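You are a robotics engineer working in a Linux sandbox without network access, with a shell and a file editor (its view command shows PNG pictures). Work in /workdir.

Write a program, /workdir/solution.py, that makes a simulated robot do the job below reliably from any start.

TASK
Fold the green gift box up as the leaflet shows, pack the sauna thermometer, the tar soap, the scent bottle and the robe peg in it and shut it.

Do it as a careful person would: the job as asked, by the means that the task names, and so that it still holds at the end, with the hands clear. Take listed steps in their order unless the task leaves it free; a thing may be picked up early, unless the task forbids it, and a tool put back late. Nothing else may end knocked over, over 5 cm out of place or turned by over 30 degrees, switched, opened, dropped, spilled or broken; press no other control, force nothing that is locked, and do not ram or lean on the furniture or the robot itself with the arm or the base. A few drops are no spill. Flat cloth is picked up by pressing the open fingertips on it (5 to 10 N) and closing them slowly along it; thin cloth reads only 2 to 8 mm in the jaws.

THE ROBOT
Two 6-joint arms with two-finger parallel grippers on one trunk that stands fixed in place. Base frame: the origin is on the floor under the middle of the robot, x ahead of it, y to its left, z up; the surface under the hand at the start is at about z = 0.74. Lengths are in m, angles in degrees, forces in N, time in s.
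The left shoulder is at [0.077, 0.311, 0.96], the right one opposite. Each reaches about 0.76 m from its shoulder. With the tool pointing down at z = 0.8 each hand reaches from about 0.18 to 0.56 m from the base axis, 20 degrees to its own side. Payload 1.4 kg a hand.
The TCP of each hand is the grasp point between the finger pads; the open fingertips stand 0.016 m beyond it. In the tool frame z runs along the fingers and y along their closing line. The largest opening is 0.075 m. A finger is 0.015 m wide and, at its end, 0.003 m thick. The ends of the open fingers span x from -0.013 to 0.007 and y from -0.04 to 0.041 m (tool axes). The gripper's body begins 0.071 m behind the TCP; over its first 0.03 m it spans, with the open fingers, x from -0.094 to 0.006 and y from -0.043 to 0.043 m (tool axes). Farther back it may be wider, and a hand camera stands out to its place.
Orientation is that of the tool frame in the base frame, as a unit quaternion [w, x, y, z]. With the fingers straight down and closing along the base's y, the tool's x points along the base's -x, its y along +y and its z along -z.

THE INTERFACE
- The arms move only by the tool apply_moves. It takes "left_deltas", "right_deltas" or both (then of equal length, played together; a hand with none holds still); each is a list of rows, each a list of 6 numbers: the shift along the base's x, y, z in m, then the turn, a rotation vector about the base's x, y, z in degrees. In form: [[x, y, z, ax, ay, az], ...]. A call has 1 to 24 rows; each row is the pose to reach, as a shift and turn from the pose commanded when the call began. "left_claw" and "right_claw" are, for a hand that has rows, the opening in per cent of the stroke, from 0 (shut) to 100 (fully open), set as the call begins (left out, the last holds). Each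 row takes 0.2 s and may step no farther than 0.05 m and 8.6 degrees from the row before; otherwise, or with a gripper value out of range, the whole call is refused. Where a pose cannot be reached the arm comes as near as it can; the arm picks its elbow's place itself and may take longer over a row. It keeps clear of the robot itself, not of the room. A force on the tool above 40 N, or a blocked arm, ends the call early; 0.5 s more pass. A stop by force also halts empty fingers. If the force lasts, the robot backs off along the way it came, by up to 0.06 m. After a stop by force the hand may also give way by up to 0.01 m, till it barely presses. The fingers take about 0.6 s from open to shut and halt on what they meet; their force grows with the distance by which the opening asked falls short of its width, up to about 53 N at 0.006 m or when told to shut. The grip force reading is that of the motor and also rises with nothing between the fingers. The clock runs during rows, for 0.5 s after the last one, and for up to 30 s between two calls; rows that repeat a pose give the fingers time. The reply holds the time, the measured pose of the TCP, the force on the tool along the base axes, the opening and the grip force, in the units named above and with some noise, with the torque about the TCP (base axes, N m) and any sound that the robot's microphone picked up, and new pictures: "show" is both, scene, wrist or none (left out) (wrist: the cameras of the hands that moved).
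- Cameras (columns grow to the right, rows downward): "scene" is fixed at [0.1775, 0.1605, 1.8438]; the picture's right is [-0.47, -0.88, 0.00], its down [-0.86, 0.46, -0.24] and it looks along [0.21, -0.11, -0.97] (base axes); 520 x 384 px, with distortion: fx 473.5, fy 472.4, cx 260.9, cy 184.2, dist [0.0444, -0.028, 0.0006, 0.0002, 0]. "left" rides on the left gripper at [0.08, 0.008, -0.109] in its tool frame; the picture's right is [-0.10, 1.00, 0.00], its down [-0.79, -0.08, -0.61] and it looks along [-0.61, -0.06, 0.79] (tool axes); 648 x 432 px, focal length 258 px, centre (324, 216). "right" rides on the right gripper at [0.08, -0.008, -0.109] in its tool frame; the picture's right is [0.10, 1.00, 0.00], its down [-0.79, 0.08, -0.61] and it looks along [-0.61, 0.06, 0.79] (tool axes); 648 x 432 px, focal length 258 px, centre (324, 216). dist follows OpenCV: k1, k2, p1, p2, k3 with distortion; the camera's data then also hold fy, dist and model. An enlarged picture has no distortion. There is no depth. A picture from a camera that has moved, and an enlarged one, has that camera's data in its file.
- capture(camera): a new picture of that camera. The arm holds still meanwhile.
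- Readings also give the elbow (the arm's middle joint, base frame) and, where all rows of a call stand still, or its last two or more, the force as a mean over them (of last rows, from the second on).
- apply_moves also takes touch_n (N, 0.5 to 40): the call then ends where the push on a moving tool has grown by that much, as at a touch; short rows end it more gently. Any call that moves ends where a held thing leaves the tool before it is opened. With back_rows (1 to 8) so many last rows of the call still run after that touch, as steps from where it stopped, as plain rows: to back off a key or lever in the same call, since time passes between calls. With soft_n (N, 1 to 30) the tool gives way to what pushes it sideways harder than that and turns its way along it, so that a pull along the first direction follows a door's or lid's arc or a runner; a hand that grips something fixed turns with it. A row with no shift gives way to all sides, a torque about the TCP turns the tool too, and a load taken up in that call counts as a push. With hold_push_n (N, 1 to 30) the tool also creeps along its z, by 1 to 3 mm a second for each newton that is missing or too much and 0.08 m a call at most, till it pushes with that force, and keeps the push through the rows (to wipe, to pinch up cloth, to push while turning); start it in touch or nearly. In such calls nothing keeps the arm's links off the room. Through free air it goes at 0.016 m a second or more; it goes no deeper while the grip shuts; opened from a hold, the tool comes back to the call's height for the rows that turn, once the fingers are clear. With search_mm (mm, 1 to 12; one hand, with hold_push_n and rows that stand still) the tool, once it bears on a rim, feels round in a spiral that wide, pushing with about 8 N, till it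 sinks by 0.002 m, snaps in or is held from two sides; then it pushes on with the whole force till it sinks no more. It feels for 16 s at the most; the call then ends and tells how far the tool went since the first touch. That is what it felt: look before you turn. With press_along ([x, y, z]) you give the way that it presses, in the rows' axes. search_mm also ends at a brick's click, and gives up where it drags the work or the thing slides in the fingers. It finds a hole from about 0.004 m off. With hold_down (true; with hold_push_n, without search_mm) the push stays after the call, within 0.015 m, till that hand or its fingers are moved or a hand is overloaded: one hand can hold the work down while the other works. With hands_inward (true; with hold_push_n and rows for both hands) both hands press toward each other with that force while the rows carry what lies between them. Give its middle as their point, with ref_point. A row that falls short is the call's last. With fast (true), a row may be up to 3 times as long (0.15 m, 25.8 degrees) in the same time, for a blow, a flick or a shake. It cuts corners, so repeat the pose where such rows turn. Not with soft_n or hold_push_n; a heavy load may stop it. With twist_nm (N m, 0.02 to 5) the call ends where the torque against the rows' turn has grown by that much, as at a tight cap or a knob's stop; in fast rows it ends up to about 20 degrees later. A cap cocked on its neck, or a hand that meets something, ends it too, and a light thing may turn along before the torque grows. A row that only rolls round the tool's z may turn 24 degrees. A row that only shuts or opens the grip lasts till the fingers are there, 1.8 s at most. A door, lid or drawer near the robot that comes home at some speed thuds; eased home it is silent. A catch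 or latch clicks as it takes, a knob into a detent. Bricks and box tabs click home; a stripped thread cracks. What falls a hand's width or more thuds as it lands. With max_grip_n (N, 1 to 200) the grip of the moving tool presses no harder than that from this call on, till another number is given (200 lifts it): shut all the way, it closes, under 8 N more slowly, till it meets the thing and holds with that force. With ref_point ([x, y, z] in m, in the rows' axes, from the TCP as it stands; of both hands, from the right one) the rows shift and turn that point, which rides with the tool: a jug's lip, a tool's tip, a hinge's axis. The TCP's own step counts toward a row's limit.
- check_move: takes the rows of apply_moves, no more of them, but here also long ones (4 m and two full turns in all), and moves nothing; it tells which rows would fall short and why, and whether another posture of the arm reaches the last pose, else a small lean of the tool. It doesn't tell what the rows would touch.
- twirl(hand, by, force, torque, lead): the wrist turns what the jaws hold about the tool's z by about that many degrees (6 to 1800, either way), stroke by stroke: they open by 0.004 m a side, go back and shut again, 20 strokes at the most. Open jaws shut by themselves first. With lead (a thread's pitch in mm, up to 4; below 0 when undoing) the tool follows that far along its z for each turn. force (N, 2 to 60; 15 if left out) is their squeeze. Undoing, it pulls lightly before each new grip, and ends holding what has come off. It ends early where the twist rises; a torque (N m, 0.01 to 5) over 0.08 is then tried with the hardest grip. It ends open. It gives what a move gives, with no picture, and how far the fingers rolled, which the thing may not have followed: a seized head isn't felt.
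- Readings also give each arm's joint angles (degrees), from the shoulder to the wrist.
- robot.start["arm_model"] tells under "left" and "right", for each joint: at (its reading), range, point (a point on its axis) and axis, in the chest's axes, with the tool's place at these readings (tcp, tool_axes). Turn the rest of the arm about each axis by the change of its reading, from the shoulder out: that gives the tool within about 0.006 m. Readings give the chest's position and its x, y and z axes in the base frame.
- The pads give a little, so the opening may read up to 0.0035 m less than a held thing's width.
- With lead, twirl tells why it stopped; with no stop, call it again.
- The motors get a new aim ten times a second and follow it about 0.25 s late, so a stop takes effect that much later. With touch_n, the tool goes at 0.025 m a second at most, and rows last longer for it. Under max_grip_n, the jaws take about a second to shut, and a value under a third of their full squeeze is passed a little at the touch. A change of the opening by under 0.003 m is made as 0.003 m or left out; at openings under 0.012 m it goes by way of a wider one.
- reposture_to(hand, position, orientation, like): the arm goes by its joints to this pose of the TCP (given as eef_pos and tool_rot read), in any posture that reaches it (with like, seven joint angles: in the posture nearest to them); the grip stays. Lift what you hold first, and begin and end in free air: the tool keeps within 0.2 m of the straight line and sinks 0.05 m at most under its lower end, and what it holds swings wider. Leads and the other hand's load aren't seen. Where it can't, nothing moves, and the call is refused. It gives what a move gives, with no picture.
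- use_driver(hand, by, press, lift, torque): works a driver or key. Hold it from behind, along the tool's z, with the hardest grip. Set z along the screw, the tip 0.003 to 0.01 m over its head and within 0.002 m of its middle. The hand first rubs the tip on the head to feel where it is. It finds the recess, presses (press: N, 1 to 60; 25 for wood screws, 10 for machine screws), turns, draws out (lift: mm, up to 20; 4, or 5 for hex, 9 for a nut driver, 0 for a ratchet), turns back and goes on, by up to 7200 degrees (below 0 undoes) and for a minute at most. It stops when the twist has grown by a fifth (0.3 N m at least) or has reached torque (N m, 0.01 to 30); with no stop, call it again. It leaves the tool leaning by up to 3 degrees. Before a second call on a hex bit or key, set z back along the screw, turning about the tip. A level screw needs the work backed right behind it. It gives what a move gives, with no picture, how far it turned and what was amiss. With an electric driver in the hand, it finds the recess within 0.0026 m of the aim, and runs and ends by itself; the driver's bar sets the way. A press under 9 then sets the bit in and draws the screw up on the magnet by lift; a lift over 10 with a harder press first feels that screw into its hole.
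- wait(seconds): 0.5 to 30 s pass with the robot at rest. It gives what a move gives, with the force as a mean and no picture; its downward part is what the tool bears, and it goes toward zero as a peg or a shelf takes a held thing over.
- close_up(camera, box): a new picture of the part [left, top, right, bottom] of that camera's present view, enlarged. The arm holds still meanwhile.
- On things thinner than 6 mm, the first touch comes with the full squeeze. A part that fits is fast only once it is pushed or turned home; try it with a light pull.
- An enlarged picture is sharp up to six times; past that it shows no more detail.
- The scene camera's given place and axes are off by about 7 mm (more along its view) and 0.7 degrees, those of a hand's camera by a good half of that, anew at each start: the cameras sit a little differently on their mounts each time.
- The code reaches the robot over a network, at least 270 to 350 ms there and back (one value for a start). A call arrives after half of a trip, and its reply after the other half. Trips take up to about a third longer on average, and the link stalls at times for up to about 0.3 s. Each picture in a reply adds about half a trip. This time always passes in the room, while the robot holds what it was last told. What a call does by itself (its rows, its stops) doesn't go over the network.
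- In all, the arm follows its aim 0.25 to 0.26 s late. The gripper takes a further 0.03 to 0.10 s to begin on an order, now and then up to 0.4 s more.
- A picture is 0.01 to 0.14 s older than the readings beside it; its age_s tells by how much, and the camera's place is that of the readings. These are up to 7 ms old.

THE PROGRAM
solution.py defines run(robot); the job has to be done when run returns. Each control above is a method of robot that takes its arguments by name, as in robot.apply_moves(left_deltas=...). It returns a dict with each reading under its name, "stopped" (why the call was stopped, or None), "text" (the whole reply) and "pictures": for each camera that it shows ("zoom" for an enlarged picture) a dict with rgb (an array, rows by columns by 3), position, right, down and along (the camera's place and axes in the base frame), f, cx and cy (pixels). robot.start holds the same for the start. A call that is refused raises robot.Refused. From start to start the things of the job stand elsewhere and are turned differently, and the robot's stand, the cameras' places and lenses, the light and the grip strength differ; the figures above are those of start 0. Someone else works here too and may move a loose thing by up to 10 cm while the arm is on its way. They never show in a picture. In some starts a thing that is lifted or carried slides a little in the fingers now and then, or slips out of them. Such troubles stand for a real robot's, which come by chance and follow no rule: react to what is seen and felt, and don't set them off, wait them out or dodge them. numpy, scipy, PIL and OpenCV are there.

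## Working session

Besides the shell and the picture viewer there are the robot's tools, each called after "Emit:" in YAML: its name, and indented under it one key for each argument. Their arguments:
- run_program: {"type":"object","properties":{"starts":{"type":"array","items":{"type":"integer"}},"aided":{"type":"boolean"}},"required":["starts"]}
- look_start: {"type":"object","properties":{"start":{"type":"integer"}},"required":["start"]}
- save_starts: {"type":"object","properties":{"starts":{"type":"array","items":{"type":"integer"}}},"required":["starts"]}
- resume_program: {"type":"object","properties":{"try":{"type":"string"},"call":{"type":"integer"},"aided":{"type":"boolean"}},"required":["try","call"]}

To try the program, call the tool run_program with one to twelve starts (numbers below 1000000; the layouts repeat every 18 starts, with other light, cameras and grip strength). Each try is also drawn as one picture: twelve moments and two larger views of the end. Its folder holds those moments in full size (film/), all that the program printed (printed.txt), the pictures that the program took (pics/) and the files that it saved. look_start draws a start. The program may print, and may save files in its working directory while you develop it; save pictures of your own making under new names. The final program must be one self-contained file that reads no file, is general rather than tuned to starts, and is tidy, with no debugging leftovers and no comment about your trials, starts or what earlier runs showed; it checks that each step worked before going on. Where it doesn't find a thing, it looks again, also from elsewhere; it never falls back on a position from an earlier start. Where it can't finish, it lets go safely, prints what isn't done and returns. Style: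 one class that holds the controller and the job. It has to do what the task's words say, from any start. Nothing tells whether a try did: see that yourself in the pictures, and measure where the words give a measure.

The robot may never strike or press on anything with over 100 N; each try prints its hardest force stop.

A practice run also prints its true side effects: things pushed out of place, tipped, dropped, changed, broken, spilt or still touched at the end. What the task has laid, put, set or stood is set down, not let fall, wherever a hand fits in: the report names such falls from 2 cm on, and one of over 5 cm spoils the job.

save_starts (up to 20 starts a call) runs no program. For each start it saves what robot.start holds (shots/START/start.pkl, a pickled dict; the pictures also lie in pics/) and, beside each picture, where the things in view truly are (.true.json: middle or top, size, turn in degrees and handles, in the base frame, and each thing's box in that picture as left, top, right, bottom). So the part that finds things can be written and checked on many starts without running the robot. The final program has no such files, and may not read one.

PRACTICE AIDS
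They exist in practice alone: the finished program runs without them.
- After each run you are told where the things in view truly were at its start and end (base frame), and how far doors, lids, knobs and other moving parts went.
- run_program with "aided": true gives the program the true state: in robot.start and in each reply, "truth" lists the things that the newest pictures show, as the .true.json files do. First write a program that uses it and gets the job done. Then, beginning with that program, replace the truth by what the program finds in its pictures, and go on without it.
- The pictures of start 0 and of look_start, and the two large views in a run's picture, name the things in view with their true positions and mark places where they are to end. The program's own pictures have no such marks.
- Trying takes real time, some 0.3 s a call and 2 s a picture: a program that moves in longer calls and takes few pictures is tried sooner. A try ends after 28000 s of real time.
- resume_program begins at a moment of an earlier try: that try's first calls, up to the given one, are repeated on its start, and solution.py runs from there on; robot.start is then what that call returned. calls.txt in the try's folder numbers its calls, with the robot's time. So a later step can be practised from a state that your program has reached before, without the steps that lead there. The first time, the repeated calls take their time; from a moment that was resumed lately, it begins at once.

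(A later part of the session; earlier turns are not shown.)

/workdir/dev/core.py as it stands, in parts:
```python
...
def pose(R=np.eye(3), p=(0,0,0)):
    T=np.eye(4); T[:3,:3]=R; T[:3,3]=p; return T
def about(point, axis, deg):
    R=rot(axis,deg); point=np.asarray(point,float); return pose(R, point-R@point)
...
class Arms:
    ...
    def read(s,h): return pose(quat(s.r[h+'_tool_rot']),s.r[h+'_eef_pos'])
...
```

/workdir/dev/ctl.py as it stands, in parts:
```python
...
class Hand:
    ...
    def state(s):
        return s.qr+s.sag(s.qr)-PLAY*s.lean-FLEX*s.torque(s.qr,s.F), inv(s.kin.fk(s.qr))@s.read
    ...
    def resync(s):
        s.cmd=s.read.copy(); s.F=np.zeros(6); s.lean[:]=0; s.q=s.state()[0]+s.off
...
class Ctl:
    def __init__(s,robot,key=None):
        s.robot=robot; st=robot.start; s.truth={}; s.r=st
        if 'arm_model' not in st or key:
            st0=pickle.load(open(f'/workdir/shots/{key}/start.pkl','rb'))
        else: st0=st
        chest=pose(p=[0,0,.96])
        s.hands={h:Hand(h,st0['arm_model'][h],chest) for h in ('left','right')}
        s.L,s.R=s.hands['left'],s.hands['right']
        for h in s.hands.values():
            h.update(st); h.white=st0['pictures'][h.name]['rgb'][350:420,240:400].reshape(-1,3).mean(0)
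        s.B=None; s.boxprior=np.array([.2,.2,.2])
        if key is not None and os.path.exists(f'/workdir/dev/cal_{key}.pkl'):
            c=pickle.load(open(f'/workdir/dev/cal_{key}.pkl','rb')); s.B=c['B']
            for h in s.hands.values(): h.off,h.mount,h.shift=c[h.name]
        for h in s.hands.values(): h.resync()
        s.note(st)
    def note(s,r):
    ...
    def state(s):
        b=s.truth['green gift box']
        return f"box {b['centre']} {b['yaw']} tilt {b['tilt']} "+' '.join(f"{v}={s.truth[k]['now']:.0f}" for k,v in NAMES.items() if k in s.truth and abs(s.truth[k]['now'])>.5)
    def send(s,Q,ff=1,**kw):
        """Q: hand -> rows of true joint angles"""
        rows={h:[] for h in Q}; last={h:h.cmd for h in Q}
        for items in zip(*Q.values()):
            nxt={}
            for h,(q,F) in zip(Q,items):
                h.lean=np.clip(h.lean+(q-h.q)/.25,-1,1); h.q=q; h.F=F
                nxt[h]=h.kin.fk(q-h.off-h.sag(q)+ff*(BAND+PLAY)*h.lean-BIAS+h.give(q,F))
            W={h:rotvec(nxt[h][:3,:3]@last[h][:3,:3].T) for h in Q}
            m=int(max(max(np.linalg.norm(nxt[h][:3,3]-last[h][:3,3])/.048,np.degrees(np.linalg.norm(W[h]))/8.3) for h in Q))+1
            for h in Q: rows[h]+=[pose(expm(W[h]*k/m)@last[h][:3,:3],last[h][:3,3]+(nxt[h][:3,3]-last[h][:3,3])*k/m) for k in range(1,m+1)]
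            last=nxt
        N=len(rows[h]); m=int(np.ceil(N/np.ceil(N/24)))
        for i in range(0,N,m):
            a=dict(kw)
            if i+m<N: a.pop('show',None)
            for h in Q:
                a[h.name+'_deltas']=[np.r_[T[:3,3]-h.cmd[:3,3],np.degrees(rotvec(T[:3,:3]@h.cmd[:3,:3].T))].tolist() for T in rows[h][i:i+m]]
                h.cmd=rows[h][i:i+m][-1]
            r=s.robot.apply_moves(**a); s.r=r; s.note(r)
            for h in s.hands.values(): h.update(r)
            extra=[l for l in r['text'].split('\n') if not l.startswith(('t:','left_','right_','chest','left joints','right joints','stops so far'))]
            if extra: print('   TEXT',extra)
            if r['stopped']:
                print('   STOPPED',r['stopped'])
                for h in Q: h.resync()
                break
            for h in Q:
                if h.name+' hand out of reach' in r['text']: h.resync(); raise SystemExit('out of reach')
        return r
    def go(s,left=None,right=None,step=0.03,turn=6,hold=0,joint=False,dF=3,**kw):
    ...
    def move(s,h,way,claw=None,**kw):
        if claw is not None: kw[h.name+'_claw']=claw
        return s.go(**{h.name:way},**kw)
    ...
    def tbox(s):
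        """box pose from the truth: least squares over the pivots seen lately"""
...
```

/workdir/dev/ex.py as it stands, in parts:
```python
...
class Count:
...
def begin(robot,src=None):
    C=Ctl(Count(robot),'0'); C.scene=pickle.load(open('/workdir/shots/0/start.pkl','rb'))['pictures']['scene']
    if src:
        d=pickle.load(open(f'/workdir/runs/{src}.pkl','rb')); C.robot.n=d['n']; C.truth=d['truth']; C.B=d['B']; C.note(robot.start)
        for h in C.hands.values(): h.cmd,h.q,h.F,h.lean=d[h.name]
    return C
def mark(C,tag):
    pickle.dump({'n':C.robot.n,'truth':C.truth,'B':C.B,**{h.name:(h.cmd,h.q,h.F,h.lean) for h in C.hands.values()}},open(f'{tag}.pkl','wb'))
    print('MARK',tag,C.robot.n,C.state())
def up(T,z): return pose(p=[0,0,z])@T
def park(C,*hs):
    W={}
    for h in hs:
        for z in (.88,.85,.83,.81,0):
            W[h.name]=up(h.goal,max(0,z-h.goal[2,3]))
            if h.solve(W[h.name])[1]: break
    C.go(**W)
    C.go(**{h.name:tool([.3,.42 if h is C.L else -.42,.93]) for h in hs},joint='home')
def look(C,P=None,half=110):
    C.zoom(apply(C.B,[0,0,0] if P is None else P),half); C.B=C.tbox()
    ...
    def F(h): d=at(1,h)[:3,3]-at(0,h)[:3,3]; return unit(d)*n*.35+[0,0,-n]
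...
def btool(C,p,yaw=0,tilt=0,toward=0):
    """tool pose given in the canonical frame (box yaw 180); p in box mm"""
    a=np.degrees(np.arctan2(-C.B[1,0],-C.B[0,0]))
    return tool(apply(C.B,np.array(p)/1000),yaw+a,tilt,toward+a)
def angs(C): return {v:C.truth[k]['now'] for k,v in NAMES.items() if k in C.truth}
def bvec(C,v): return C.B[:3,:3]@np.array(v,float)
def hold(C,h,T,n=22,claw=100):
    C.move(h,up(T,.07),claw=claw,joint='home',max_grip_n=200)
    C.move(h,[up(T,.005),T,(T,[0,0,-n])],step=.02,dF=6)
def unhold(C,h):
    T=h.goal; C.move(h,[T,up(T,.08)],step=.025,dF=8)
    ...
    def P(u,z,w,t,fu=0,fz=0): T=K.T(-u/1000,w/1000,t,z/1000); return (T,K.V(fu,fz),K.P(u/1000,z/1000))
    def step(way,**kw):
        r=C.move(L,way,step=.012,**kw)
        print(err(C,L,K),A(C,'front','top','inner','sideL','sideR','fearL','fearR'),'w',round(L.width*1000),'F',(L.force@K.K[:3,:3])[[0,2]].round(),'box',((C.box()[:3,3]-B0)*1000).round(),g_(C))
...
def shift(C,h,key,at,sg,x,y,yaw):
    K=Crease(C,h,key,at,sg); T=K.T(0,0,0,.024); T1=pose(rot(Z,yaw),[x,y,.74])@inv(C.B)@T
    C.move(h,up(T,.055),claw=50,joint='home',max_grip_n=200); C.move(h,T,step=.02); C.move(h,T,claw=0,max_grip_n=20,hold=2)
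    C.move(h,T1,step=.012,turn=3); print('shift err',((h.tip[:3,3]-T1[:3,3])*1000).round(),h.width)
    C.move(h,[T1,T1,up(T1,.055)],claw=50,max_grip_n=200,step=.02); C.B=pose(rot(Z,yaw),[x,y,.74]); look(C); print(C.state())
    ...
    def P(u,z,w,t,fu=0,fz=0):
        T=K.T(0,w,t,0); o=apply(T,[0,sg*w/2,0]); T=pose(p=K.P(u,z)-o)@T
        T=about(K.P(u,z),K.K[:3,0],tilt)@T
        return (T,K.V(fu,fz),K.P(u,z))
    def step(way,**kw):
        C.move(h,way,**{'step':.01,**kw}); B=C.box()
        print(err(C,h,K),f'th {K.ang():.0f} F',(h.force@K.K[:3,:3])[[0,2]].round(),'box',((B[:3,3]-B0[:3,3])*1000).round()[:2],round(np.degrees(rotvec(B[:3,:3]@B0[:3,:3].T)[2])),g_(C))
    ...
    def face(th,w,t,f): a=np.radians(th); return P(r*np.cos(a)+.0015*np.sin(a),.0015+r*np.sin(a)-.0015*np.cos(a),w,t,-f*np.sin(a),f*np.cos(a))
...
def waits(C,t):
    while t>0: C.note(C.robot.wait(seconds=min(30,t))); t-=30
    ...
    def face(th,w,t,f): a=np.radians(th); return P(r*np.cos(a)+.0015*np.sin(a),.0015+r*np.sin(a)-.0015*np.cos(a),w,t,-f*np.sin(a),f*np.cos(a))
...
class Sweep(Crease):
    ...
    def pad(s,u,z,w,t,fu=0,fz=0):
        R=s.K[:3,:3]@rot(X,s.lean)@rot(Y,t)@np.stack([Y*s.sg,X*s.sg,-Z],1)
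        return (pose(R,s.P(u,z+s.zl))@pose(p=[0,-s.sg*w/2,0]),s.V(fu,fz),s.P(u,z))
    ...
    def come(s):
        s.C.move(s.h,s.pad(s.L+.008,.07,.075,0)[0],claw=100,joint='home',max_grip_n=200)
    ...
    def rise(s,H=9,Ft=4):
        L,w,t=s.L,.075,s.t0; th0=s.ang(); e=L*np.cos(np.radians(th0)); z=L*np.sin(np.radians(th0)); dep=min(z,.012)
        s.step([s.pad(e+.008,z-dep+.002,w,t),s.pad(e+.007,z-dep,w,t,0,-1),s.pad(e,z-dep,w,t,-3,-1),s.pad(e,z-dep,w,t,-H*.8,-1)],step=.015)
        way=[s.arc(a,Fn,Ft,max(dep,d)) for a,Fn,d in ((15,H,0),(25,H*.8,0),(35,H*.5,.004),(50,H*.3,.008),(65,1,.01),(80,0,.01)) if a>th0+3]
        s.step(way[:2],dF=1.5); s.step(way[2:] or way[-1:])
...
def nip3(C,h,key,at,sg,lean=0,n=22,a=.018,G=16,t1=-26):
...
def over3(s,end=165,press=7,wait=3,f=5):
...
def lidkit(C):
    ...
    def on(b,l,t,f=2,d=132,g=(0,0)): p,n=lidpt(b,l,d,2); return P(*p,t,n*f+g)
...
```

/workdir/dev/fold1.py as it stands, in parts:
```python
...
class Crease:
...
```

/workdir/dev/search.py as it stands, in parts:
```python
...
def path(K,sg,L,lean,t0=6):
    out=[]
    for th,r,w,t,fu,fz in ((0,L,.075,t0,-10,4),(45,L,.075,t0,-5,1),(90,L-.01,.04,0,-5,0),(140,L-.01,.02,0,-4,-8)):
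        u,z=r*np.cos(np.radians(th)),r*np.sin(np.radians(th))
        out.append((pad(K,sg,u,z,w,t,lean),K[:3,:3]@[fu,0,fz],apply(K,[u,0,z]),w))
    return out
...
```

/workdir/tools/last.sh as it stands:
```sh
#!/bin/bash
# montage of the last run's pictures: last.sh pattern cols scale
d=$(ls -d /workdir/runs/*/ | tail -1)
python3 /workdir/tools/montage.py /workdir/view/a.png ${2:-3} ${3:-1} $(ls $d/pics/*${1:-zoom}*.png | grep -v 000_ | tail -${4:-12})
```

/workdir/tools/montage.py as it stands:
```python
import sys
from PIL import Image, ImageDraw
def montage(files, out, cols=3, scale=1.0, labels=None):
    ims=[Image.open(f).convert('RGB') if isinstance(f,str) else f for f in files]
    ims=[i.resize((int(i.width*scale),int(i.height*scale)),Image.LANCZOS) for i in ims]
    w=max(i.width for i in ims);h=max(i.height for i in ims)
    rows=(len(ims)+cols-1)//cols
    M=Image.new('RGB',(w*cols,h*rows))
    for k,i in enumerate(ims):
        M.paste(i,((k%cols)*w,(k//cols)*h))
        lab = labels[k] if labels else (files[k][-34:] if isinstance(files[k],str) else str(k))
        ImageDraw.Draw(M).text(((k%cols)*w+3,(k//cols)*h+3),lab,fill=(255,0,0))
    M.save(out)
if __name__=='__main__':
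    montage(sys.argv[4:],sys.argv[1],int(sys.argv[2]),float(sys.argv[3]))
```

View /workdir/view/a.png

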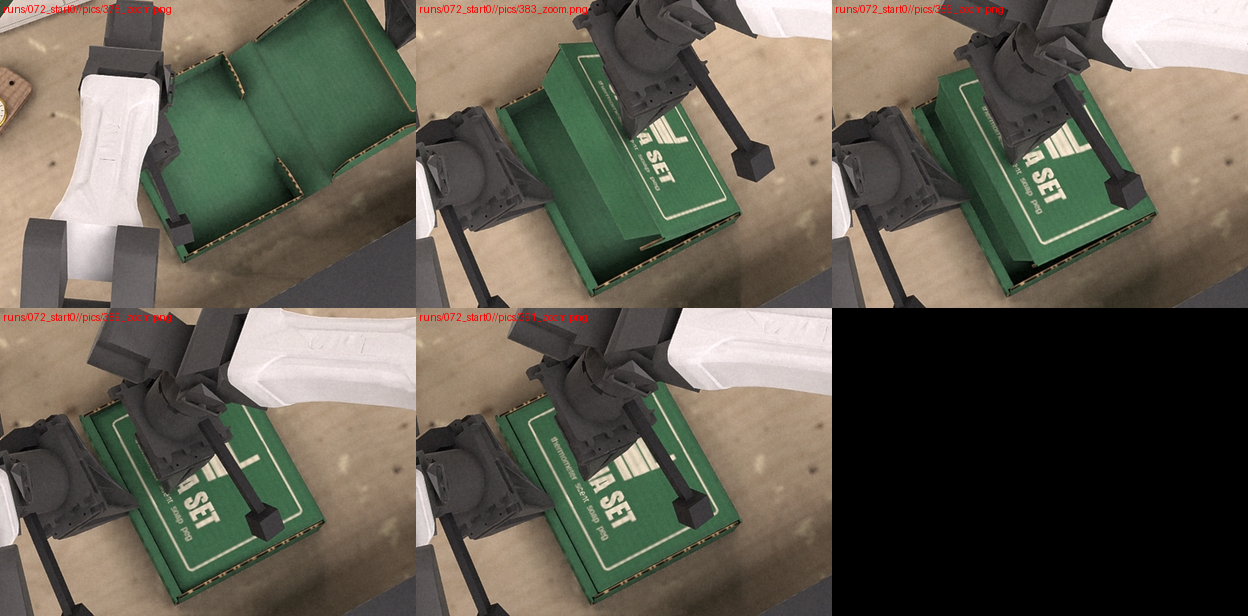

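```bash
cd /workdir; cat > solution.py <<'E'
import sys; sys.path.insert(0,'/workdir/dev')
from ex import *
def run(robot):
    C=begin(robot,'072_start0/down'); L,R=C.L,C.R; P,step,on=lidkit(C)
    H=L.goal; step([H,H@pose(p=[0,0,-.05])],h=L,dF=5)
    step([on(90,88,20,0),on(90,80,20,0)]); step([on(90,70,20,0)]); step([on(90,50,20,0)]); look(C,[0,0,.05],90)
    waits(C,20); look(C,[0,0,.05],90); print(C.state())
E
python3 dev/dry.py
```

```text
TIGHT ['run:5', 'step:441'] joint 46 plat 88 gap -17 elbow 43 ('left', 5, array([ 10.,  27., 115.,  30.,  51.,  11.]))
TIGHT ['run:6', 'step:441'] joint 50 plat 81 gap -0 elbow 72 ('right', 4, array([42., 41., 87., 39., 76., 45.]))
TIGHT ['run:6', 'step:441'] joint 47 plat 114 gap 6 elbow 73 ('right', 4, array([42., 38., 86., 42., 75., 44.]))
dry ok
```

Emit:
resume_program:
  try: "072_start0"
  call: 314
  aided: true

```text
start 0: the program ran to its end; ended at 747 s after 7 calls; force stops 0; side effects: none; picture: runs/073_start0/film.png
truly, at the start (base frame, m): green gift box middle [0.347, 0.009, 0.741], turned -166.0 degrees; sauna thermometer middle [0.52, 0.206, 0.752], turned 115.0 degrees; green gift box inside top [0.348, 0.008, 0.743], turned -166.0 degrees; tar soap middle [0.466, 0.365, 0.752], turned -55.0 degrees; scent bottle middle [0.255, -0.38, 0.752], turned -120.0 degrees; robe peg middle [0.385, -0.379, 0.755], turned 104.0 degrees; green gift box lid middle [0.396, -0.191, 0.741], turned to 0.0 degrees (shut 90.0, open 0.0); green gift box right lid wing middle [0.285, -0.222, 0.741], turned to 0.0 degrees (shut 90.0, open 0.0); green gift box back wall middle [0.372, -0.094, 0.741], turned to -0.0 degrees (shut 90.0, open 0.0); green gift box right back ear middle [0.25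, -0.123, 0.741], turned to 0.0 degrees (shut 90.0, open 0.0); green gift box lid flap middle [0.419, -0.284, 0.741], turned to 0.0 degrees (shut 90.0, open 0.0); green gift box left lid wing middle [0.509, -0.167, 0.741], turned to 0.0 degrees (shut 90.0, open 0.0); green gift box left back ear middle [0.494, -0.063, 0.741], turned to 0.0 degrees (shut 90.0, open 0.0); green gift box right side middle [0.225, -0.021, 0.741], turned to 0.0 degrees (shut 90.0, open 0.0); green gift box left side middle [0.469, 0.039, 0.741], turned to 0.0 degrees (shut 90.0, open 0.0); green gift box front wall middle [0.322, 0.112, 0.741], turned to -0.0 degrees (shut 90.0, open 0.0)
truly, at the end (base frame, m): green gift box middle [0.355, 0.032, 0.741], turned 177.0 degrees; sauna thermometer middle [0.53, 0.211, 0.752], turned 117.0 degrees; green gift box inside top [0.354, 0.03, 0.743], turned 177.0 degrees; tar soap middle [0.466, 0.365, 0.752], turned -55.0 degrees; robe peg middle [0.385, -0.379, 0.755], turned 104.0 degrees; green gift box wall top middle [0.359, 0.11, 0.79], turned to 87.3 degrees (shut 90.0, open 0.0); green gift box front wall middle [0.359, 0.114, 0.766], turned to 89.4 degrees (shut 90.0, open 0.0); green gift box inner wall middle [0.359, 0.107, 0.766], turned to 91.9 degrees (shut 90.0, open 0.0); green gift box lid flap middle [0.351, -0.027, 0.919], turned to 100.7 degrees (shut 90.0, open 0.0); green gift box lid middle [0.349, -0.063, 0.853], turned to 52.8 degrees (shut 90.0, open 0.0); green gift box right side middle [0.254, 0.038, 0.766], turned to 91.4 degrees (shut 90.0, open 0.0); green gift box left lid wing middle [0.443, -0.05, 0.852], turned to 100.6 degrees (shut 90.0, open 0.0); green gift box right lid wing middle [0.255, -0.038,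 0.852], turned to 96.0 degrees (shut 90.0, open 0.0); green gift box left side middle [0.455, 0.026, 0.766], turned to 91.4 degrees (shut 90.0, open 0.0); green gift box right back ear middle [0.276, -0.042, 0.765], turned to 89.1 degrees (shut 90.0, open 0.0); green gift box back wall middle [0.349, -0.065, 0.76], turned to 50.3 degrees (shut 90.0, open 0.0)
truly, parts that move: green gift box lid turns from 90 (shut) to 0 (open) degrees: 0 at the start, 0 to 92.4 on the way, 52.8 at the end; green gift box right lid wing turns from 90 (shut) to 0 (open) degrees: 0 at the start, 0 to 96 on the way, 96 at the end; green gift box back wall turns from 90 (shut) to 0 (open) degrees: -0 at the start, -0 to 90.6 on the way, 50.3 at the end; green gift box right back ear turns from 90 (shut) to 0 (open) degrees: 0 at the start, 0 to 92.7 on the way, 89.1 at the end; green gift box lid flap turns from 90 (shut) to 0 (open) degrees: 0 at the start, 0 to 103.6 on the way, 100.7 at the end; green gift box left lid wing turns from 90 (shut) to 0 (open) degrees: 0 at the start, 0 to 100.7 on the way, 100.6 at the end; green gift box left back ear turns from 90 (shut) to 0 (open) degrees: 0 at the start, 0 to 90.1 on the way, 89.3 at the end; green gift box right side turns from 90 (shut) to 0 (open) degrees: 0 at the start, 0 to 91.5 on the way, 91.4 at the end
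   TEXT ['stopped in row 6 (left hand): the held thing left the tool; the commanded pose is now the measured one']
   STOPPED stopped in row 6 (left hand): the held thing left the tool; the commanded pose is now the measured one
e [ 0.  0. -0.] F [ 1.  1. -1.] back=90 lid=92 flap=104 wingL=101 wingR=96 box [0.349, 0.011, 0.741] 179.0 tilt 0 f gap 42
e [-11. -16.  29.] F [-4. -3. -2.] back=85 lid=73 flap=101 wingL=101 wingR=96 box [0.354, 0.031, 0.741] 177.0 tilt 0 f gap 40
e [-11. -15.  28.] F [ 3.  2. -3.] back=83 lid=66 flap=101 wingL=101 wingR=96 box [0.355, 0.032, 0.741] 177.0 tilt 0 f gap 52
e [ -8. -15.  27.] F [ 2.  1. -2.] back=50 lid=53 flap=101 wingL=101 wingR=96 box [0.355, 0.032, 0.741] 177.0 tilt 0 f gap 77
box [0.355, 0.032, 0.741] 177.0 tilt 0 front=89 top=87 inner=92 back=50 lid=53 flap=101 sideR=91 sideL=91 fearR=90 fearL=90 bearR=89 bearL=89 wingR=96 wingL=101
```

```bash
cd /workdir
python3 - <<'E'
import re
s=open('/workdir/dev/ctl.py').read()
s=s.replace("""                for h in Q: h.resync()
                break""","""                for h in s.hands.values(): h.resync()
                break""")
open('/workdir/dev/ctl.py','w').write(s)
E
cat >> dev/ex.py <<'E'
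def raise_lid(C):
    L,R=C.L,C.R; P,step,on=lidkit(C)
    K=Crease(C,L,'front',0,1); T=K.T(.003,0,0,.024)
    C.move(L,up(T,.055),claw=50,joint='home',max_grip_n=200); C.move(L,T,step=.02); C.move(L,T,claw=0,hold=2)
    look(C); f=angs(C)['flap']
    G=P(282.7+13*np.cos(np.radians(f)),14,np.clip(90-f,-8,8))[0]
    C.move(R,up(G,.05),claw=60,joint='home'); C.move(R,G,step=.02); C.move(R,G,claw=0,max_grip_n=20,hold=2)
    def sw(b,f): M=C.B@about([0,.0815,.0015],X,b)@inv(C.B); return (M@G,M[:3,:3]@[0,0,f])
    step([sw(5,1),sw(15,2),sw(28,2),sw(38,2)],step=.025)
    step([sw(24,1),sw(10,0)],step=.025)
    step([sw(10,0),up(sw(10,0)[0],.05)],claw=60,max_grip_n=200)
    def arc(b,d,f,o=0): a=np.radians(b); return P(81.5+202*np.cos(a)+3-d*.36+o,202*np.sin(a)-d+2,20,f)
    C.move(R,up(arc(8,0,(0,0),35)[0],.05),claw=0,joint='home')
    step([arc(8,22,(0,0),35),arc(8,22,(-2,0))])
    step([arc(b,22,(-2.5,1)) for b in (15,25,35,45)]+[arc(b,22,(-2,.5)) for b in (55,65,75)]+[on(85,0,20),on(85,12,20),on(85,25,20)])
    step([on(85,8,20,1),on(70,5,20,.5),on(55,3,25,0),on(35,3,30,0,d=142)],step=.025)
    T=L.goal; C.move(L,[T,T,T,pose(p=[0,0,.05])@T],claw=30,step=.02); look(C)
    H=btool(C,[0,-83,45],0,40,-90)@pose(p=[0,-.006,0]); C.move(L,[H@pose(p=[0,0,-.025])],claw=16); step([H,(H,[0,-3,-10])],h=L,dF=5)
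    step([on(55,3,25,1),on(70,5,20,1.5),on(85,10,20,2,g=(0,-.7))]+[on(90,l,20,2,g=(0,-.7)) for l in (20,32,44,56)])
E
cat > solution.py <<'E'
import sys; sys.path.insert(0,'/workdir/dev')
from ex import *
def run(robot):
    C=begin(robot,'068_start0/nearwing'); L,R=C.L,C.R; P,step,on=lidkit(C)
    Th=btool(C,[-42,228,3],35,29,122); hold(C,R,Th,n=14,claw=0)
    S=Sweep(C,L,R,'wingR',.195,-1,18,Th,14,8); S.come(); S.step([S.pad(.04,.02,.075,0),S.face(60,2,.075),S.face(80,3,.075)]); over3(S,end=153,press=5)
    unhold(C,R); park(C,L,R); look(C); mark(C,'wings')
    nip3(C,R,'flap',0,-1)
    Th=btool(C,[0,185,3],0,35,-90); hold(C,L,Th,n=18,claw=0)
    S=Sweep(C,R,L,'flap',0,-1,0,Th,18,12); S.come(); S.rise(H=8); over3(S,end=130,press=5)
    unhold(C,L); park(C,L,R); look(C)
    shift(C,L,'front',0,1,.35,.0,180); mark(C,'ready')
    raise_lid(C); look(C,[0,0,.05],90); mark(C,'half')
    def Lp(y,z,f=0): return (btool(C,[0,y,z],0,45,-90),bvec(C,[0,f,0]))
    H=L.goal; step([H,H@pose(p=[0,0,-.03])],h=L,dF=5,claw=24)
    step(Lp(-105,72),h=L,claw=0)
    step([on(90,65,20),on(90,71,20)],hold=1)
    step([Lp(-85,72),Lp(-71,72,2)],h=L,step=.008,hold=1); look(C,[0,0,.05],90)
    C.go(left=[Lp(-71,58,2)],right=[on(90,79,20,3)],step=.005,hold=1); print(C.state())
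    step([Lp(-100,65),Lp(-120,90)],h=L); look(C,[0,0,.05],90); mark(C,'tucked')
    step([on(90,85,20,4),on(90,90,20,6),on(90,91,20,12)],hold=2); look(C,[0,0,.05],90); mark(C,'down')
    step([on(90,88,20,0),on(90,80,20,0)]); step([on(90,70,20,0)]); waits(C,10); look(C,[0,0,.05],90); print(C.state())
E
python3 dev/dry.py
```

```text
TIGHT ['run:10', 'over3:432', 'step:270'] joint 35 plat 91 gap 12 elbow 54 ('right', 4, array([36., 36., 90., 54., 90., 41.]))
dry ok
```

Emit:
resume_program:
  try: "068_start0"
  call: 240
  aided: true

```text
start 0: the program ran to its end; ended at 723 s after 73 calls; force stops 0; side effects: none; picture: runs/074_start0/film.png
truly, at the start (base frame, m): green gift box middle [0.347, 0.009, 0.741], turned -166.0 degrees; sauna thermometer middle [0.52, 0.206, 0.752], turned 115.0 degrees; green gift box inside top [0.348, 0.008, 0.743], turned -166.0 degrees; tar soap middle [0.466, 0.365, 0.752], turned -55.0 degrees; scent bottle middle [0.255, -0.38, 0.752], turned -120.0 degrees; robe peg middle [0.385, -0.379, 0.755], turned 104.0 degrees; green gift box lid middle [0.396, -0.191, 0.741], turned to 0.0 degrees (shut 90.0, open 0.0); green gift box right lid wing middle [0.285, -0.222, 0.741], turned to 0.0 degrees (shut 90.0, open 0.0); green gift box back wall middle [0.372, -0.094, 0.741], turned to -0.0 degrees (shut 90.0, open 0.0); green gift box right back ear middle [0.25, -0.123, 0.741], turned to 0.0 degrees (shut 90.0, open 0.0); green gift box lid flap middle [0.419, -0.284, 0.741], turned to 0.0 degrees (shut 90.0, open 0.0); green gift box left lid wing middle [0.509, -0.167, 0.741], turned to 0.0 degrees (shut 90.0, open 0.0); green gift box left back ear middle [0.494, -0.063, 0.741], turned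 to 0.0 degrees (shut 90.0, open 0.0); green gift box right side middle [0.225, -0.021, 0.741], turned to 0.0 degrees (shut 90.0, open 0.0); green gift box left side middle [0.469, 0.039, 0.741], turned to 0.0 degrees (shut 90.0, open 0.0); green gift box front wall middle [0.322, 0.112, 0.741], turned to -0.0 degrees (shut 90.0, open 0.0)
truly, at the end (base frame, m): green gift box middle [0.355, 0.077, 0.741], turned 180.0 degrees; sauna thermometer middle [0.53, 0.21, 0.752], turned 117.0 degrees; green gift box inside top [0.355, 0.075, 0.743], turned 180.0 degrees; tar soap middle [0.466, 0.365, 0.752], turned -55.0 degrees; scent bottle middle [0.255, -0.38, 0.752], turned -120.0 degrees; robe peg middle [0.385, -0.379, 0.755], turned 104.0 degrees; green gift box lid flap middle [0.355, 0.166, 0.801], turned to 28.9 degrees (shut 90.0, open 0.0); green gift box wall top middle [0.355, 0.156, 0.79], turned to 86.7 degrees (shut 90.0, open 0.0); green gift box lid middle [0.355, 0.072, 0.799], turned to 82.8 degrees (shut 90.0, open 0.0); green gift box inner wall middle [0.355, 0.152, 0.766], turned to 92.4 degrees (shut 90.0, open 0.0); green gift box front wall middle [0.355, 0.159, 0.766], turned to 89.4 degrees (shut 90.0, open 0.0); green gift box left lid wing middle [0.449, 0.077, 0.781], turned to 100.6 degrees (shut 90.0, open 0.0); green gift box right lid wing middle [0.258, 0.077, 0.781], turned to 88.9 degrees (shut 90.0, open 0.0); green gift box left side middle [0.456, 0.077, 0.766], turned to 91.4 degrees (shut 90.0, open 0.0); green gift box back wall middle [0.355, -0.004, 0.766], turned to 90.2 degrees (shut 90.0, open 0.0); green gift box right side middle [0.254, 0.077, 0.766], turned to 91.4 degrees (shut 90.0, open 0.0)
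truly, parts that move: green gift box lid turns from 90 (shut) to 0 (open) degrees: 0 at the start, -0.7 to 88.4 on the way, 82.8 at the end; green gift box right lid wing turns from 90 (shut) to 0 (open) degrees: 0 at the start, 0 to 154.8 on the way, 88.9 at the end; green gift box back wall turns from 90 (shut) to 0 (open) degrees: -0 at the start, -0.1 to 90.5 on the way, 90.2 at the end; green gift box right back ear turns from 90 (shut) to 0 (open) degrees: 0 at the start, 0 to 93 on the way, 92.7 at the end; green gift box lid flap turns from 90 (shut) to 0 (open) degrees: 0 at the start, 0 to 133.5 on the way, 28.9 at the end; green gift box left lid wing turns from 90 (shut) to 0 (open) degrees: 0 at the start, 0 to 131.4 on the way, 100.6 at the end; green gift box left back ear turns from 90 (shut) to 0 (open) degrees: 0 at the start, 0 to 90.4 on the way, 90.1 at the end; green gift box right side turns from 90 (shut) to 0 (open) degrees: 0 at the start, 0 to 91.5 on the way, 91.4 at the end
p=76 wingL=101 wingR=89 box [0.351, 0.003, 0.741] -180.0 tilt 0  gap 244
e [-0.  1.  2.] F [-3.  5. -1.] back=-0 lid=-1 flap=81 wingL=101 wingR=89 box [0.353, 0.01, 0.742] -180.0 tilt 0 f gap 280
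e [-0. -5.  1.] F [ 4.  4. -1.] back=80 lid=30 flap=76 wingL=101 wingR=89 box [0.353, 0.011, 0.741] -180.0 tilt 0  gap 63
e [ 0.  1. -2.] F [ 2. -1.  1.] back=80 lid=12 flap=76 wingL=101 wingR=89 box [0.353, 0.011, 0.741] -180.0 tilt 0  gap 258
e [ 3.  2. -5.] F [ 1. -1. 10.] back=80 lid=12 flap=76 wingL=101 wingR=89 box [0.353, 0.011, 0.741] -180.0 tilt 0  gap 302
e [ 0. -1. -1.] F [2. 3. 3.] back=90 lid=49 flap=76 wingL=101 wingR=90 box [0.353, 0.011, 0.741] -180.0 tilt 0  gap 61
MARK half 299 box [0.353, 0.011, 0.741] -180.0 tilt 0 front=89 top=87 inner=92 back=90 lid=49 flap=76 sideR=91 sideL=91 fearR=90 fearL=90 bearR=93 bearL=90 wingR=90 wingL=101
e [ 2.  0. -0.] F [-1.  1. -1.] back=90 lid=48 flap=76 wingL=101 wingR=89 box [0.353, 0.013, 0.741] -180.0 tilt 0  gap 77
e [ 1.  1. -1.] F [-0.  1.  2.] back=90 lid=48 flap=76 wingL=101 wingR=89 box [0.353, 0.013, 0.741] -180.0 tilt 0  gap 113
e [ 1.  1. -2.] F [2. 3. 1.] back=90 lid=67 flap=76 wingL=101 wingR=90 box [0.353, 0.029, 0.741] 180.0 tilt 0 f gap 67
e [ 2. -4. -9.] F [ 2. -3.  0.] back=90 lid=67 flap=117 wingL=101 wingR=90 box [0.353, 0.03, 0.741] 180.0 tilt 0 fr gap 41
box [0.354, 0.046, 0.741] 180.0 tilt 0 front=89 top=87 inner=92 back=90 lid=73 flap=117 sideR=91 sideL=91 fearR=90 fearL=90 bearR=93 bearL=90 wingR=90 wingL=101
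e [-0. -2. -0.] F [ 1.  2. -1.] back=90 lid=76 flap=60 wingL=101 wingR=90 box [0.354, 0.052, 0.741] -180.0 tilt 0  gap 70
MARK tucked 307 box [0.354, 0.052, 0.741] -180.0 tilt 0 front=89 top=87 inner=92 back=90 lid=76 flap=61 sideR=91 sideL=91 fearR=90 fearL=90 bearR=93 bearL=90 wingR=90 wingL=101
e [1. 9. 3.] F [-0.  1. 16.] back=90 lid=88 flap=5 wingL=101 wingR=89 box [0.355, 0.062, 0.741] 180.0 tilt 0 f gap 55
MARK down 309 box [0.355, 0.062, 0.741] 180.0 tilt 0 front=89 top=87 inner=92 back=90 lid=88 flap=5 sideR=91 sideL=91 fearR=90 fearL=90 bearR=93 bearL=90 wingR=89 wingL=101
e [-1.  1. -0.] F [-3. -3. -1.] back=90 lid=83 flap=29 wingL=101 wingR=89 box [0.355, 0.077, 0.741] 180.0 tilt 0 f gap 38
e [-2.  1.  1.] F [-4. -4. -1.] back=90 lid=83 flap=29 wingL=101 wingR=89 box [0.355, 0.077, 0.741] 180.0 tilt 0 f gap 47
box [0.355, 0.077, 0.741] 180.0 tilt 0 front=89 top=87 inner=92 back=90 lid=83 flap=29 sideR=91 sideL=91 fearR=90 fearL=90 bearR=93 bearL=90 wingR=89 wingL=101
```

```bash
cd /workdir; tools/last.sh zoom 3 0.8 5
```

```text
(no output)
```

View /workdir/view/a.png

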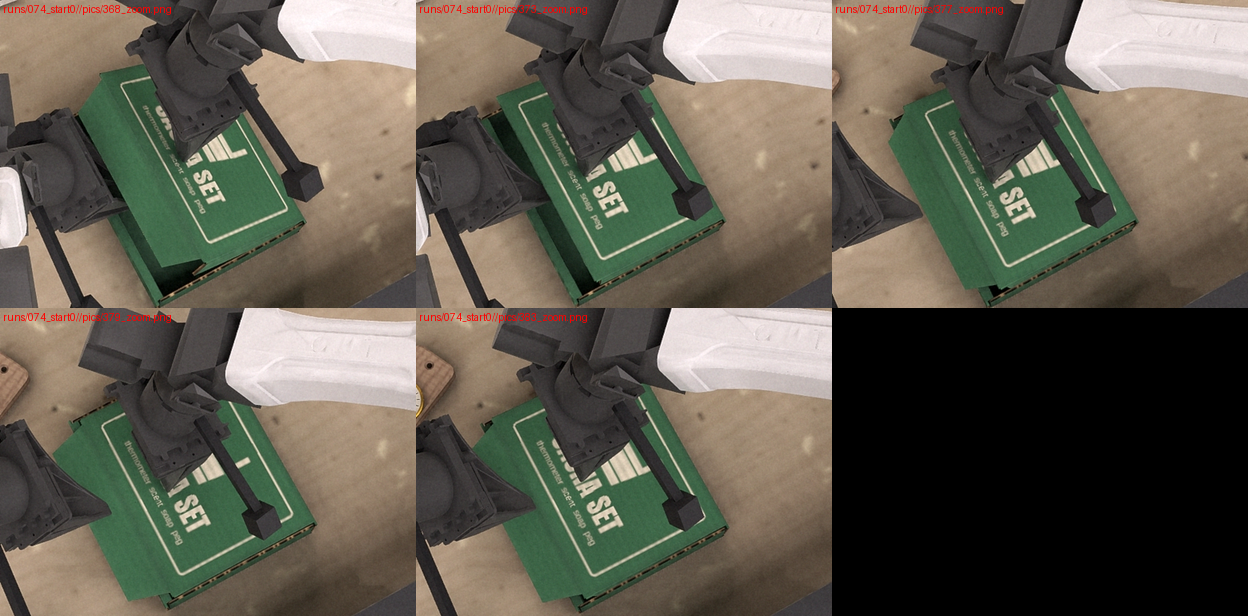

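```bash
cd /workdir; cat > solution.py <<'E'
import sys; sys.path.insert(0,'/workdir/dev')
from ex import *
def run(robot):
    C=begin(robot,'074_start0/half'); L,R=C.L,C.R; P,step,on=lidkit(C)
    w=.032
    def Lp(y,z,f=0): return (btool(C,[0,y,z],0,52,-90)@pose(p=[0,-w/2,0]),bvec(C,[0,f,0]))
    step([on(90,62,20),on(90,67,20)],hold=1)
    H=L.goal; step([H,Lp(-112,46)],h=L,dF=5,claw=w/.00075)
    step([on(90,74,20,1.5)],hold=1); C.B=C.tbox()
    step([Lp(-98,45,1),Lp(-84,43,4)],h=L,step=.008,hold=1); look(C,[0,0,.05],90)
    C.go(left=[Lp(-84,36,3)],right=[on(90,84,20,3)],step=.005,hold=1); print(C.state())
    step([Lp(-105,42),Lp(-125,60)],h=L); look(C,[0,0,.05],90); mark(C,'tucked')
    step([on(90,88,20,4),on(90,90,20,6),on(90,91,20,10)],hold=2); look(C,[0,0,.05],90); mark(C,'down')
    step([on(90,88,20,0),on(90,80,20,0)]); step([on(90,60,20,0)]); waits(C,30); look(C,[0,0,.05],90); print(C.state())
E
python3 dev/dry.py
```

```text
TIGHT ['run:7', 'step:441'] joint 43 plat 126 gap -3 elbow 72 ('right', 4, array([38., 33., 88., 46., 74., 40.]))
TIGHT ['run:8', 'step:441'] joint 34 plat 88 gap -5 elbow 41 ('left', 5, array([  7.,  36., 118.,  18.,  38.,  11.]))
TIGHT ['run:10', 'step:441'] joint 32 plat 93 gap -1 elbow 41 ('left', 5, array([ 11.,  36., 119.,  11.,  39.,  18.]))
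TIGHT ['run:11'] joint 33 plat 92 gap 0 elbow 41 ('left', 5, array([ 11.,  36., 119.,  11.,  39.,  18.]))
TIGHT ['run:12', 'step:441'] joint 34 plat 93 gap 1 elbow 41 ('left', 5, array([  9.,  37., 119.,  12.,  39.,  15.]))
dry ok
```

Emit:
resume_program:
  try: "074_start0"
  call: 299
  aided: true

```text
start 0: the program ran to its end; ended at 746 s after 14 calls; force stops 0; side effects: wj box lid is still touched; picture: runs/075_start0/film.png
truly, at the start (base frame, m): green gift box middle [0.347, 0.009, 0.741], turned -166.0 degrees; sauna thermometer middle [0.52, 0.206, 0.752], turned 115.0 degrees; green gift box inside top [0.348, 0.008, 0.743], turned -166.0 degrees; tar soap middle [0.466, 0.365, 0.752], turned -55.0 degrees; scent bottle middle [0.255, -0.38, 0.752], turned -120.0 degrees; robe peg middle [0.385, -0.379, 0.755], turned 104.0 degrees; green gift box lid middle [0.396, -0.191, 0.741], turned to 0.0 degrees (shut 90.0, open 0.0); green gift box right lid wing middle [0.285, -0.222, 0.741], turned to 0.0 degrees (shut 90.0, open 0.0); green gift box back wall middle [0.372, -0.094, 0.741], turned to -0.0 degrees (shut 90.0, open 0.0); green gift box right back ear middle [0.25, -0.123, 0.741], turned to 0.0 degrees (shut 90.0, open 0.0); green gift box lid flap middle [0.419, -0.284, 0.741], turned to 0.0 degrees (shut 90.0, open 0.0); green gift box left lid wing middle [0.509, -0.167, 0.741], turned to 0.0 degrees (shut 90.0, open 0.0); green gift box left back ear middle [0.494, -0.063, 0.741], turned to 0.0 degrees (shut 90.0, open 0.0); green gift box right side middle [0.225, -0.021, 0.741], turned to 0.0 degrees (shut 90.0, open 0.0); green gift box left side middle [0.469, 0.039, 0.741], turned to 0.0 degrees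 (shut 90.0, open 0.0); green gift box front wall middle [0.322, 0.112, 0.741], turned to -0.0 degrees (shut 90.0, open 0.0)
truly, at the end (base frame, m): green gift box middle [0.356, 0.131, 0.741], turned 179.0 degrees; sauna thermometer middle [0.53, 0.21, 0.752], turned 117.0 degrees; green gift box inside top [0.356, 0.13, 0.743], turned 179.0 degrees; tar soap middle [0.466, 0.365, 0.752], turned -55.0 degrees; scent bottle middle [0.255, -0.38, 0.752], turned -120.0 degrees; robe peg middle [0.385, -0.379, 0.755], turned 104.0 degrees; green gift box wall top middle [0.356, 0.21, 0.789], turned to 90.7 degrees (shut 90.0, open 0.0); green gift box lid flap middle [0.356, 0.193, 0.877], turned to -7.5 degrees (shut 90.0, open 0.0); green gift box inner wall middle [0.356, 0.206, 0.766], turned to 88.5 degrees (shut 90.0, open 0.0); green gift box front wall middle [0.356, 0.213, 0.766], turned to 89.4 degrees (shut 90.0, open 0.0); green gift box lid middle [0.355, 0.111, 0.827], turned to 66.7 degrees (shut 90.0, open 0.0); green gift box left lid wing middle [0.449, 0.122, 0.813], turned to 100.3 degrees (shut 90.0, open 0.0); green gift box right lid wing middle [0.258, 0.124, 0.813], turned to 89.5 degrees (shut 90.0, open 0.0); green gift box left side middle [0.457, 0.13, 0.766], turned to 91.4 degrees (shut 90.0, open 0.0); green gift box right side middle [0.255, 0.132, 0.766], turned to 91.4 degrees (shut 90.0, open 0.0); green gift box back wall middle [0.355, 0.047, 0.766], turned to 83.5 degrees (shut 90.0, open 0.0)
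truly, parts that move: green gift box lid turns from 90 (shut) to 0 (open) degrees: 0 at the start, -0.7 to 83.3 on the way, 66.7 at the end; green gift box right lid wing turns from 90 (shut) to 0 (open) degrees: 0 at the start, 0 to 154.8 on the way, 89.5 at the end; green gift box back wall turns from 90 (shut) to 0 (open) degrees: -0 at the start, -0.1 to 90.5 on the way, 83.5 at the end; green gift box right back ear turns from 90 (shut) to 0 (open) degrees: 0 at the start, 0 to 92.9 on the way, 90.6 at the end; green gift box lid flap turns from 90 (shut) to 0 (open) degrees: 0 at the start, -55.9 to 133.5 on the way, -7.5 at the end; green gift box left lid wing turns from 90 (shut) to 0 (open) degrees: 0 at the start, 0 to 131.4 on the way, 100.3 at the end; green gift box left back ear turns from 90 (shut) to 0 (open) degrees: 0 at the start, 0 to 90.4 on the way, 89.4 at the end; green gift box right side turns from 90 (shut) to 0 (open) degrees: 0 at the start, 0 to 91.5 on the way, 91.4 at the end
e [ 1. 26. 13.] F [ 4. 11. 10.] back=90 lid=53 flap=75 wingL=101 wingR=90 box [0.353, 0.011, 0.741] -180.0 tilt 0  gap 52
e [0. 2. 1.] F [0. 1. 2.] back=86 lid=58 flap=61 wingL=101 wingR=90 box [0.355, 0.058, 0.741] 180.0 tilt 0 f gap 64
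e [-2.  1. 19.] F [3. 5. 9.] back=86 lid=59 flap=59 wingL=101 wingR=90 box [0.355, 0.058, 0.741] 180.0 tilt 0 f gap 62
e [2. 1. 6.] F [-1. -8.  3.] back=83 lid=64 flap=61 wingL=101 wingR=90 box [0.355, 0.075, 0.741] 180.0 tilt 0 f gap 69
box [0.356, 0.081, 0.741] 180.0 tilt 0 front=89 top=91 inner=88 back=90 lid=57 flap=60 sideR=91 sideL=91 fearR=90 fearL=90 bearR=91 bearL=90 wingR=90 wingL=101
e [ 2. -8. -6.] F [ 1. -3. -3.] back=85 lid=73 flap=0 wingL=100 wingR=90 box [0.358, 0.12, 0.741] -180.0 tilt 0 f gap 72
MARK tucked 307 box [0.358, 0.12, 0.741] -180.0 tilt 0 front=89 top=91 inner=88 back=87 lid=76 flap=-20 sideR=91 sideL=91 fearR=90 fearL=90 bearR=91 bearL=89 wingR=90 wingL=100
e [-0. 32.  9.] F [-2.  4. 18.] back=90 lid=83 flap=-56 wingL=100 wingR=89 box [0.358, 0.128, 0.741] -180.0 tilt 0  gap 59
MARK down 309 box [0.358, 0.128, 0.741] -180.0 tilt 0 front=89 top=91 inner=88 back=90 lid=83 flap=-56 sideR=91 sideL=91 fearR=90 fearL=90 bearR=91 bearL=89 wingR=89 wingL=100
e [-5.  7. 15.] F [-5. -4.  4.] back=88 lid=74 flap=-32 wingL=100 wingR=90 box [0.359, 0.131, 0.741] 179.0 tilt 0 f gap 27
e [ 1.  4. -6.] F [-2. -2. -1.] back=84 lid=68 flap=-8 wingL=100 wingR=90 box [0.356, 0.131, 0.741] 179.0 tilt 0 f gap 46
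box [0.356, 0.131, 0.741] 179.0 tilt 0 front=89 top=91 inner=88 back=84 lid=67 flap=-8 sideR=91 sideL=91 fearR=90 fearL=90 bearR=91 bearL=89 wingR=90 wingL=100
```

```bash
cd /workdir
cat > solution.py <<'E'
import sys; sys.path.insert(0,'/workdir/dev')
from ex import *
def run(robot):
    C=begin(robot,'068_start0/nearwing'); L,R=C.L,C.R; P,step,on=lidkit(C)
    Th=btool(C,[-42,228,3],35,29,122); hold(C,R,Th,n=14,claw=0)
    S=Sweep(C,L,R,'wingR',.195,-1,18,Th,14,8); S.come(); S.step([S.pad(.04,.02,.075,0),S.face(60,2,.075),S.face(80,3,.075)]); over3(S,end=160,press=6)
    unhold(C,R); park(C,L,R); look(C); mark(C,'wings')
    nip3(C,R,'flap',0,-1)
    Th=btool(C,[0,185,3],0,35,-90); hold(C,L,Th,n=18,claw=0)
    S=Sweep(C,R,L,'flap',0,-1,0,Th,18,12); S.come(); S.rise(H=8); S.step([S.face(90,4),S.face(102,4)],claw=40,hold=1); S.step([S.face(70,0),S.face(45,0),S.pad(.04,.08,.03,0)],step=.015)
    unhold(C,L); park(C,L,R); look(C)
    shift(C,L,'front',0,1,.35,.0,180); mark(C,'ready')
    raise_lid(C); look(C,[0,0,.05],90); mark(C,'half')
    def Lp(y,z,f=0): return (btool(C,[0,y,z],0,50,-90),bvec(C,[0,f,0]))
    H=L.goal; step([H,H@pose(p=[0,0,-.03])],h=L,dF=5,claw=24)
    step(Lp(-120,72),h=L,claw=0)
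    step([on(90,65,20),on(90,74,20,1.5)],hold=1); C.B=C.tbox(); mark(C,'low')
    step([Lp(-90,76,1),Lp(-70,72,3)],h=L,step=.008,hold=1); look(C,[0,0,.05],90)
    C.go(left=[Lp(-70,59,2)],right=[on(90,85,20,3)],step=.005,hold=1); print(C.state())
    step([Lp(-100,65),Lp(-120,90)],h=L); look(C,[0,0,.05],90); mark(C,'tucked')
    step([on(90,88,20,4),on(90,90,20,6),on(90,91,20,10)],hold=2); look(C,[0,0,.05],90); mark(C,'down')
    step([on(90,88,20,0),on(90,80,20,0)]); step([on(90,60,20,0)]); waits(C,30); look(C,[0,0,.05],90); print(C.state())
E
python3 dev/dry.py
```

```text
dry ok
```

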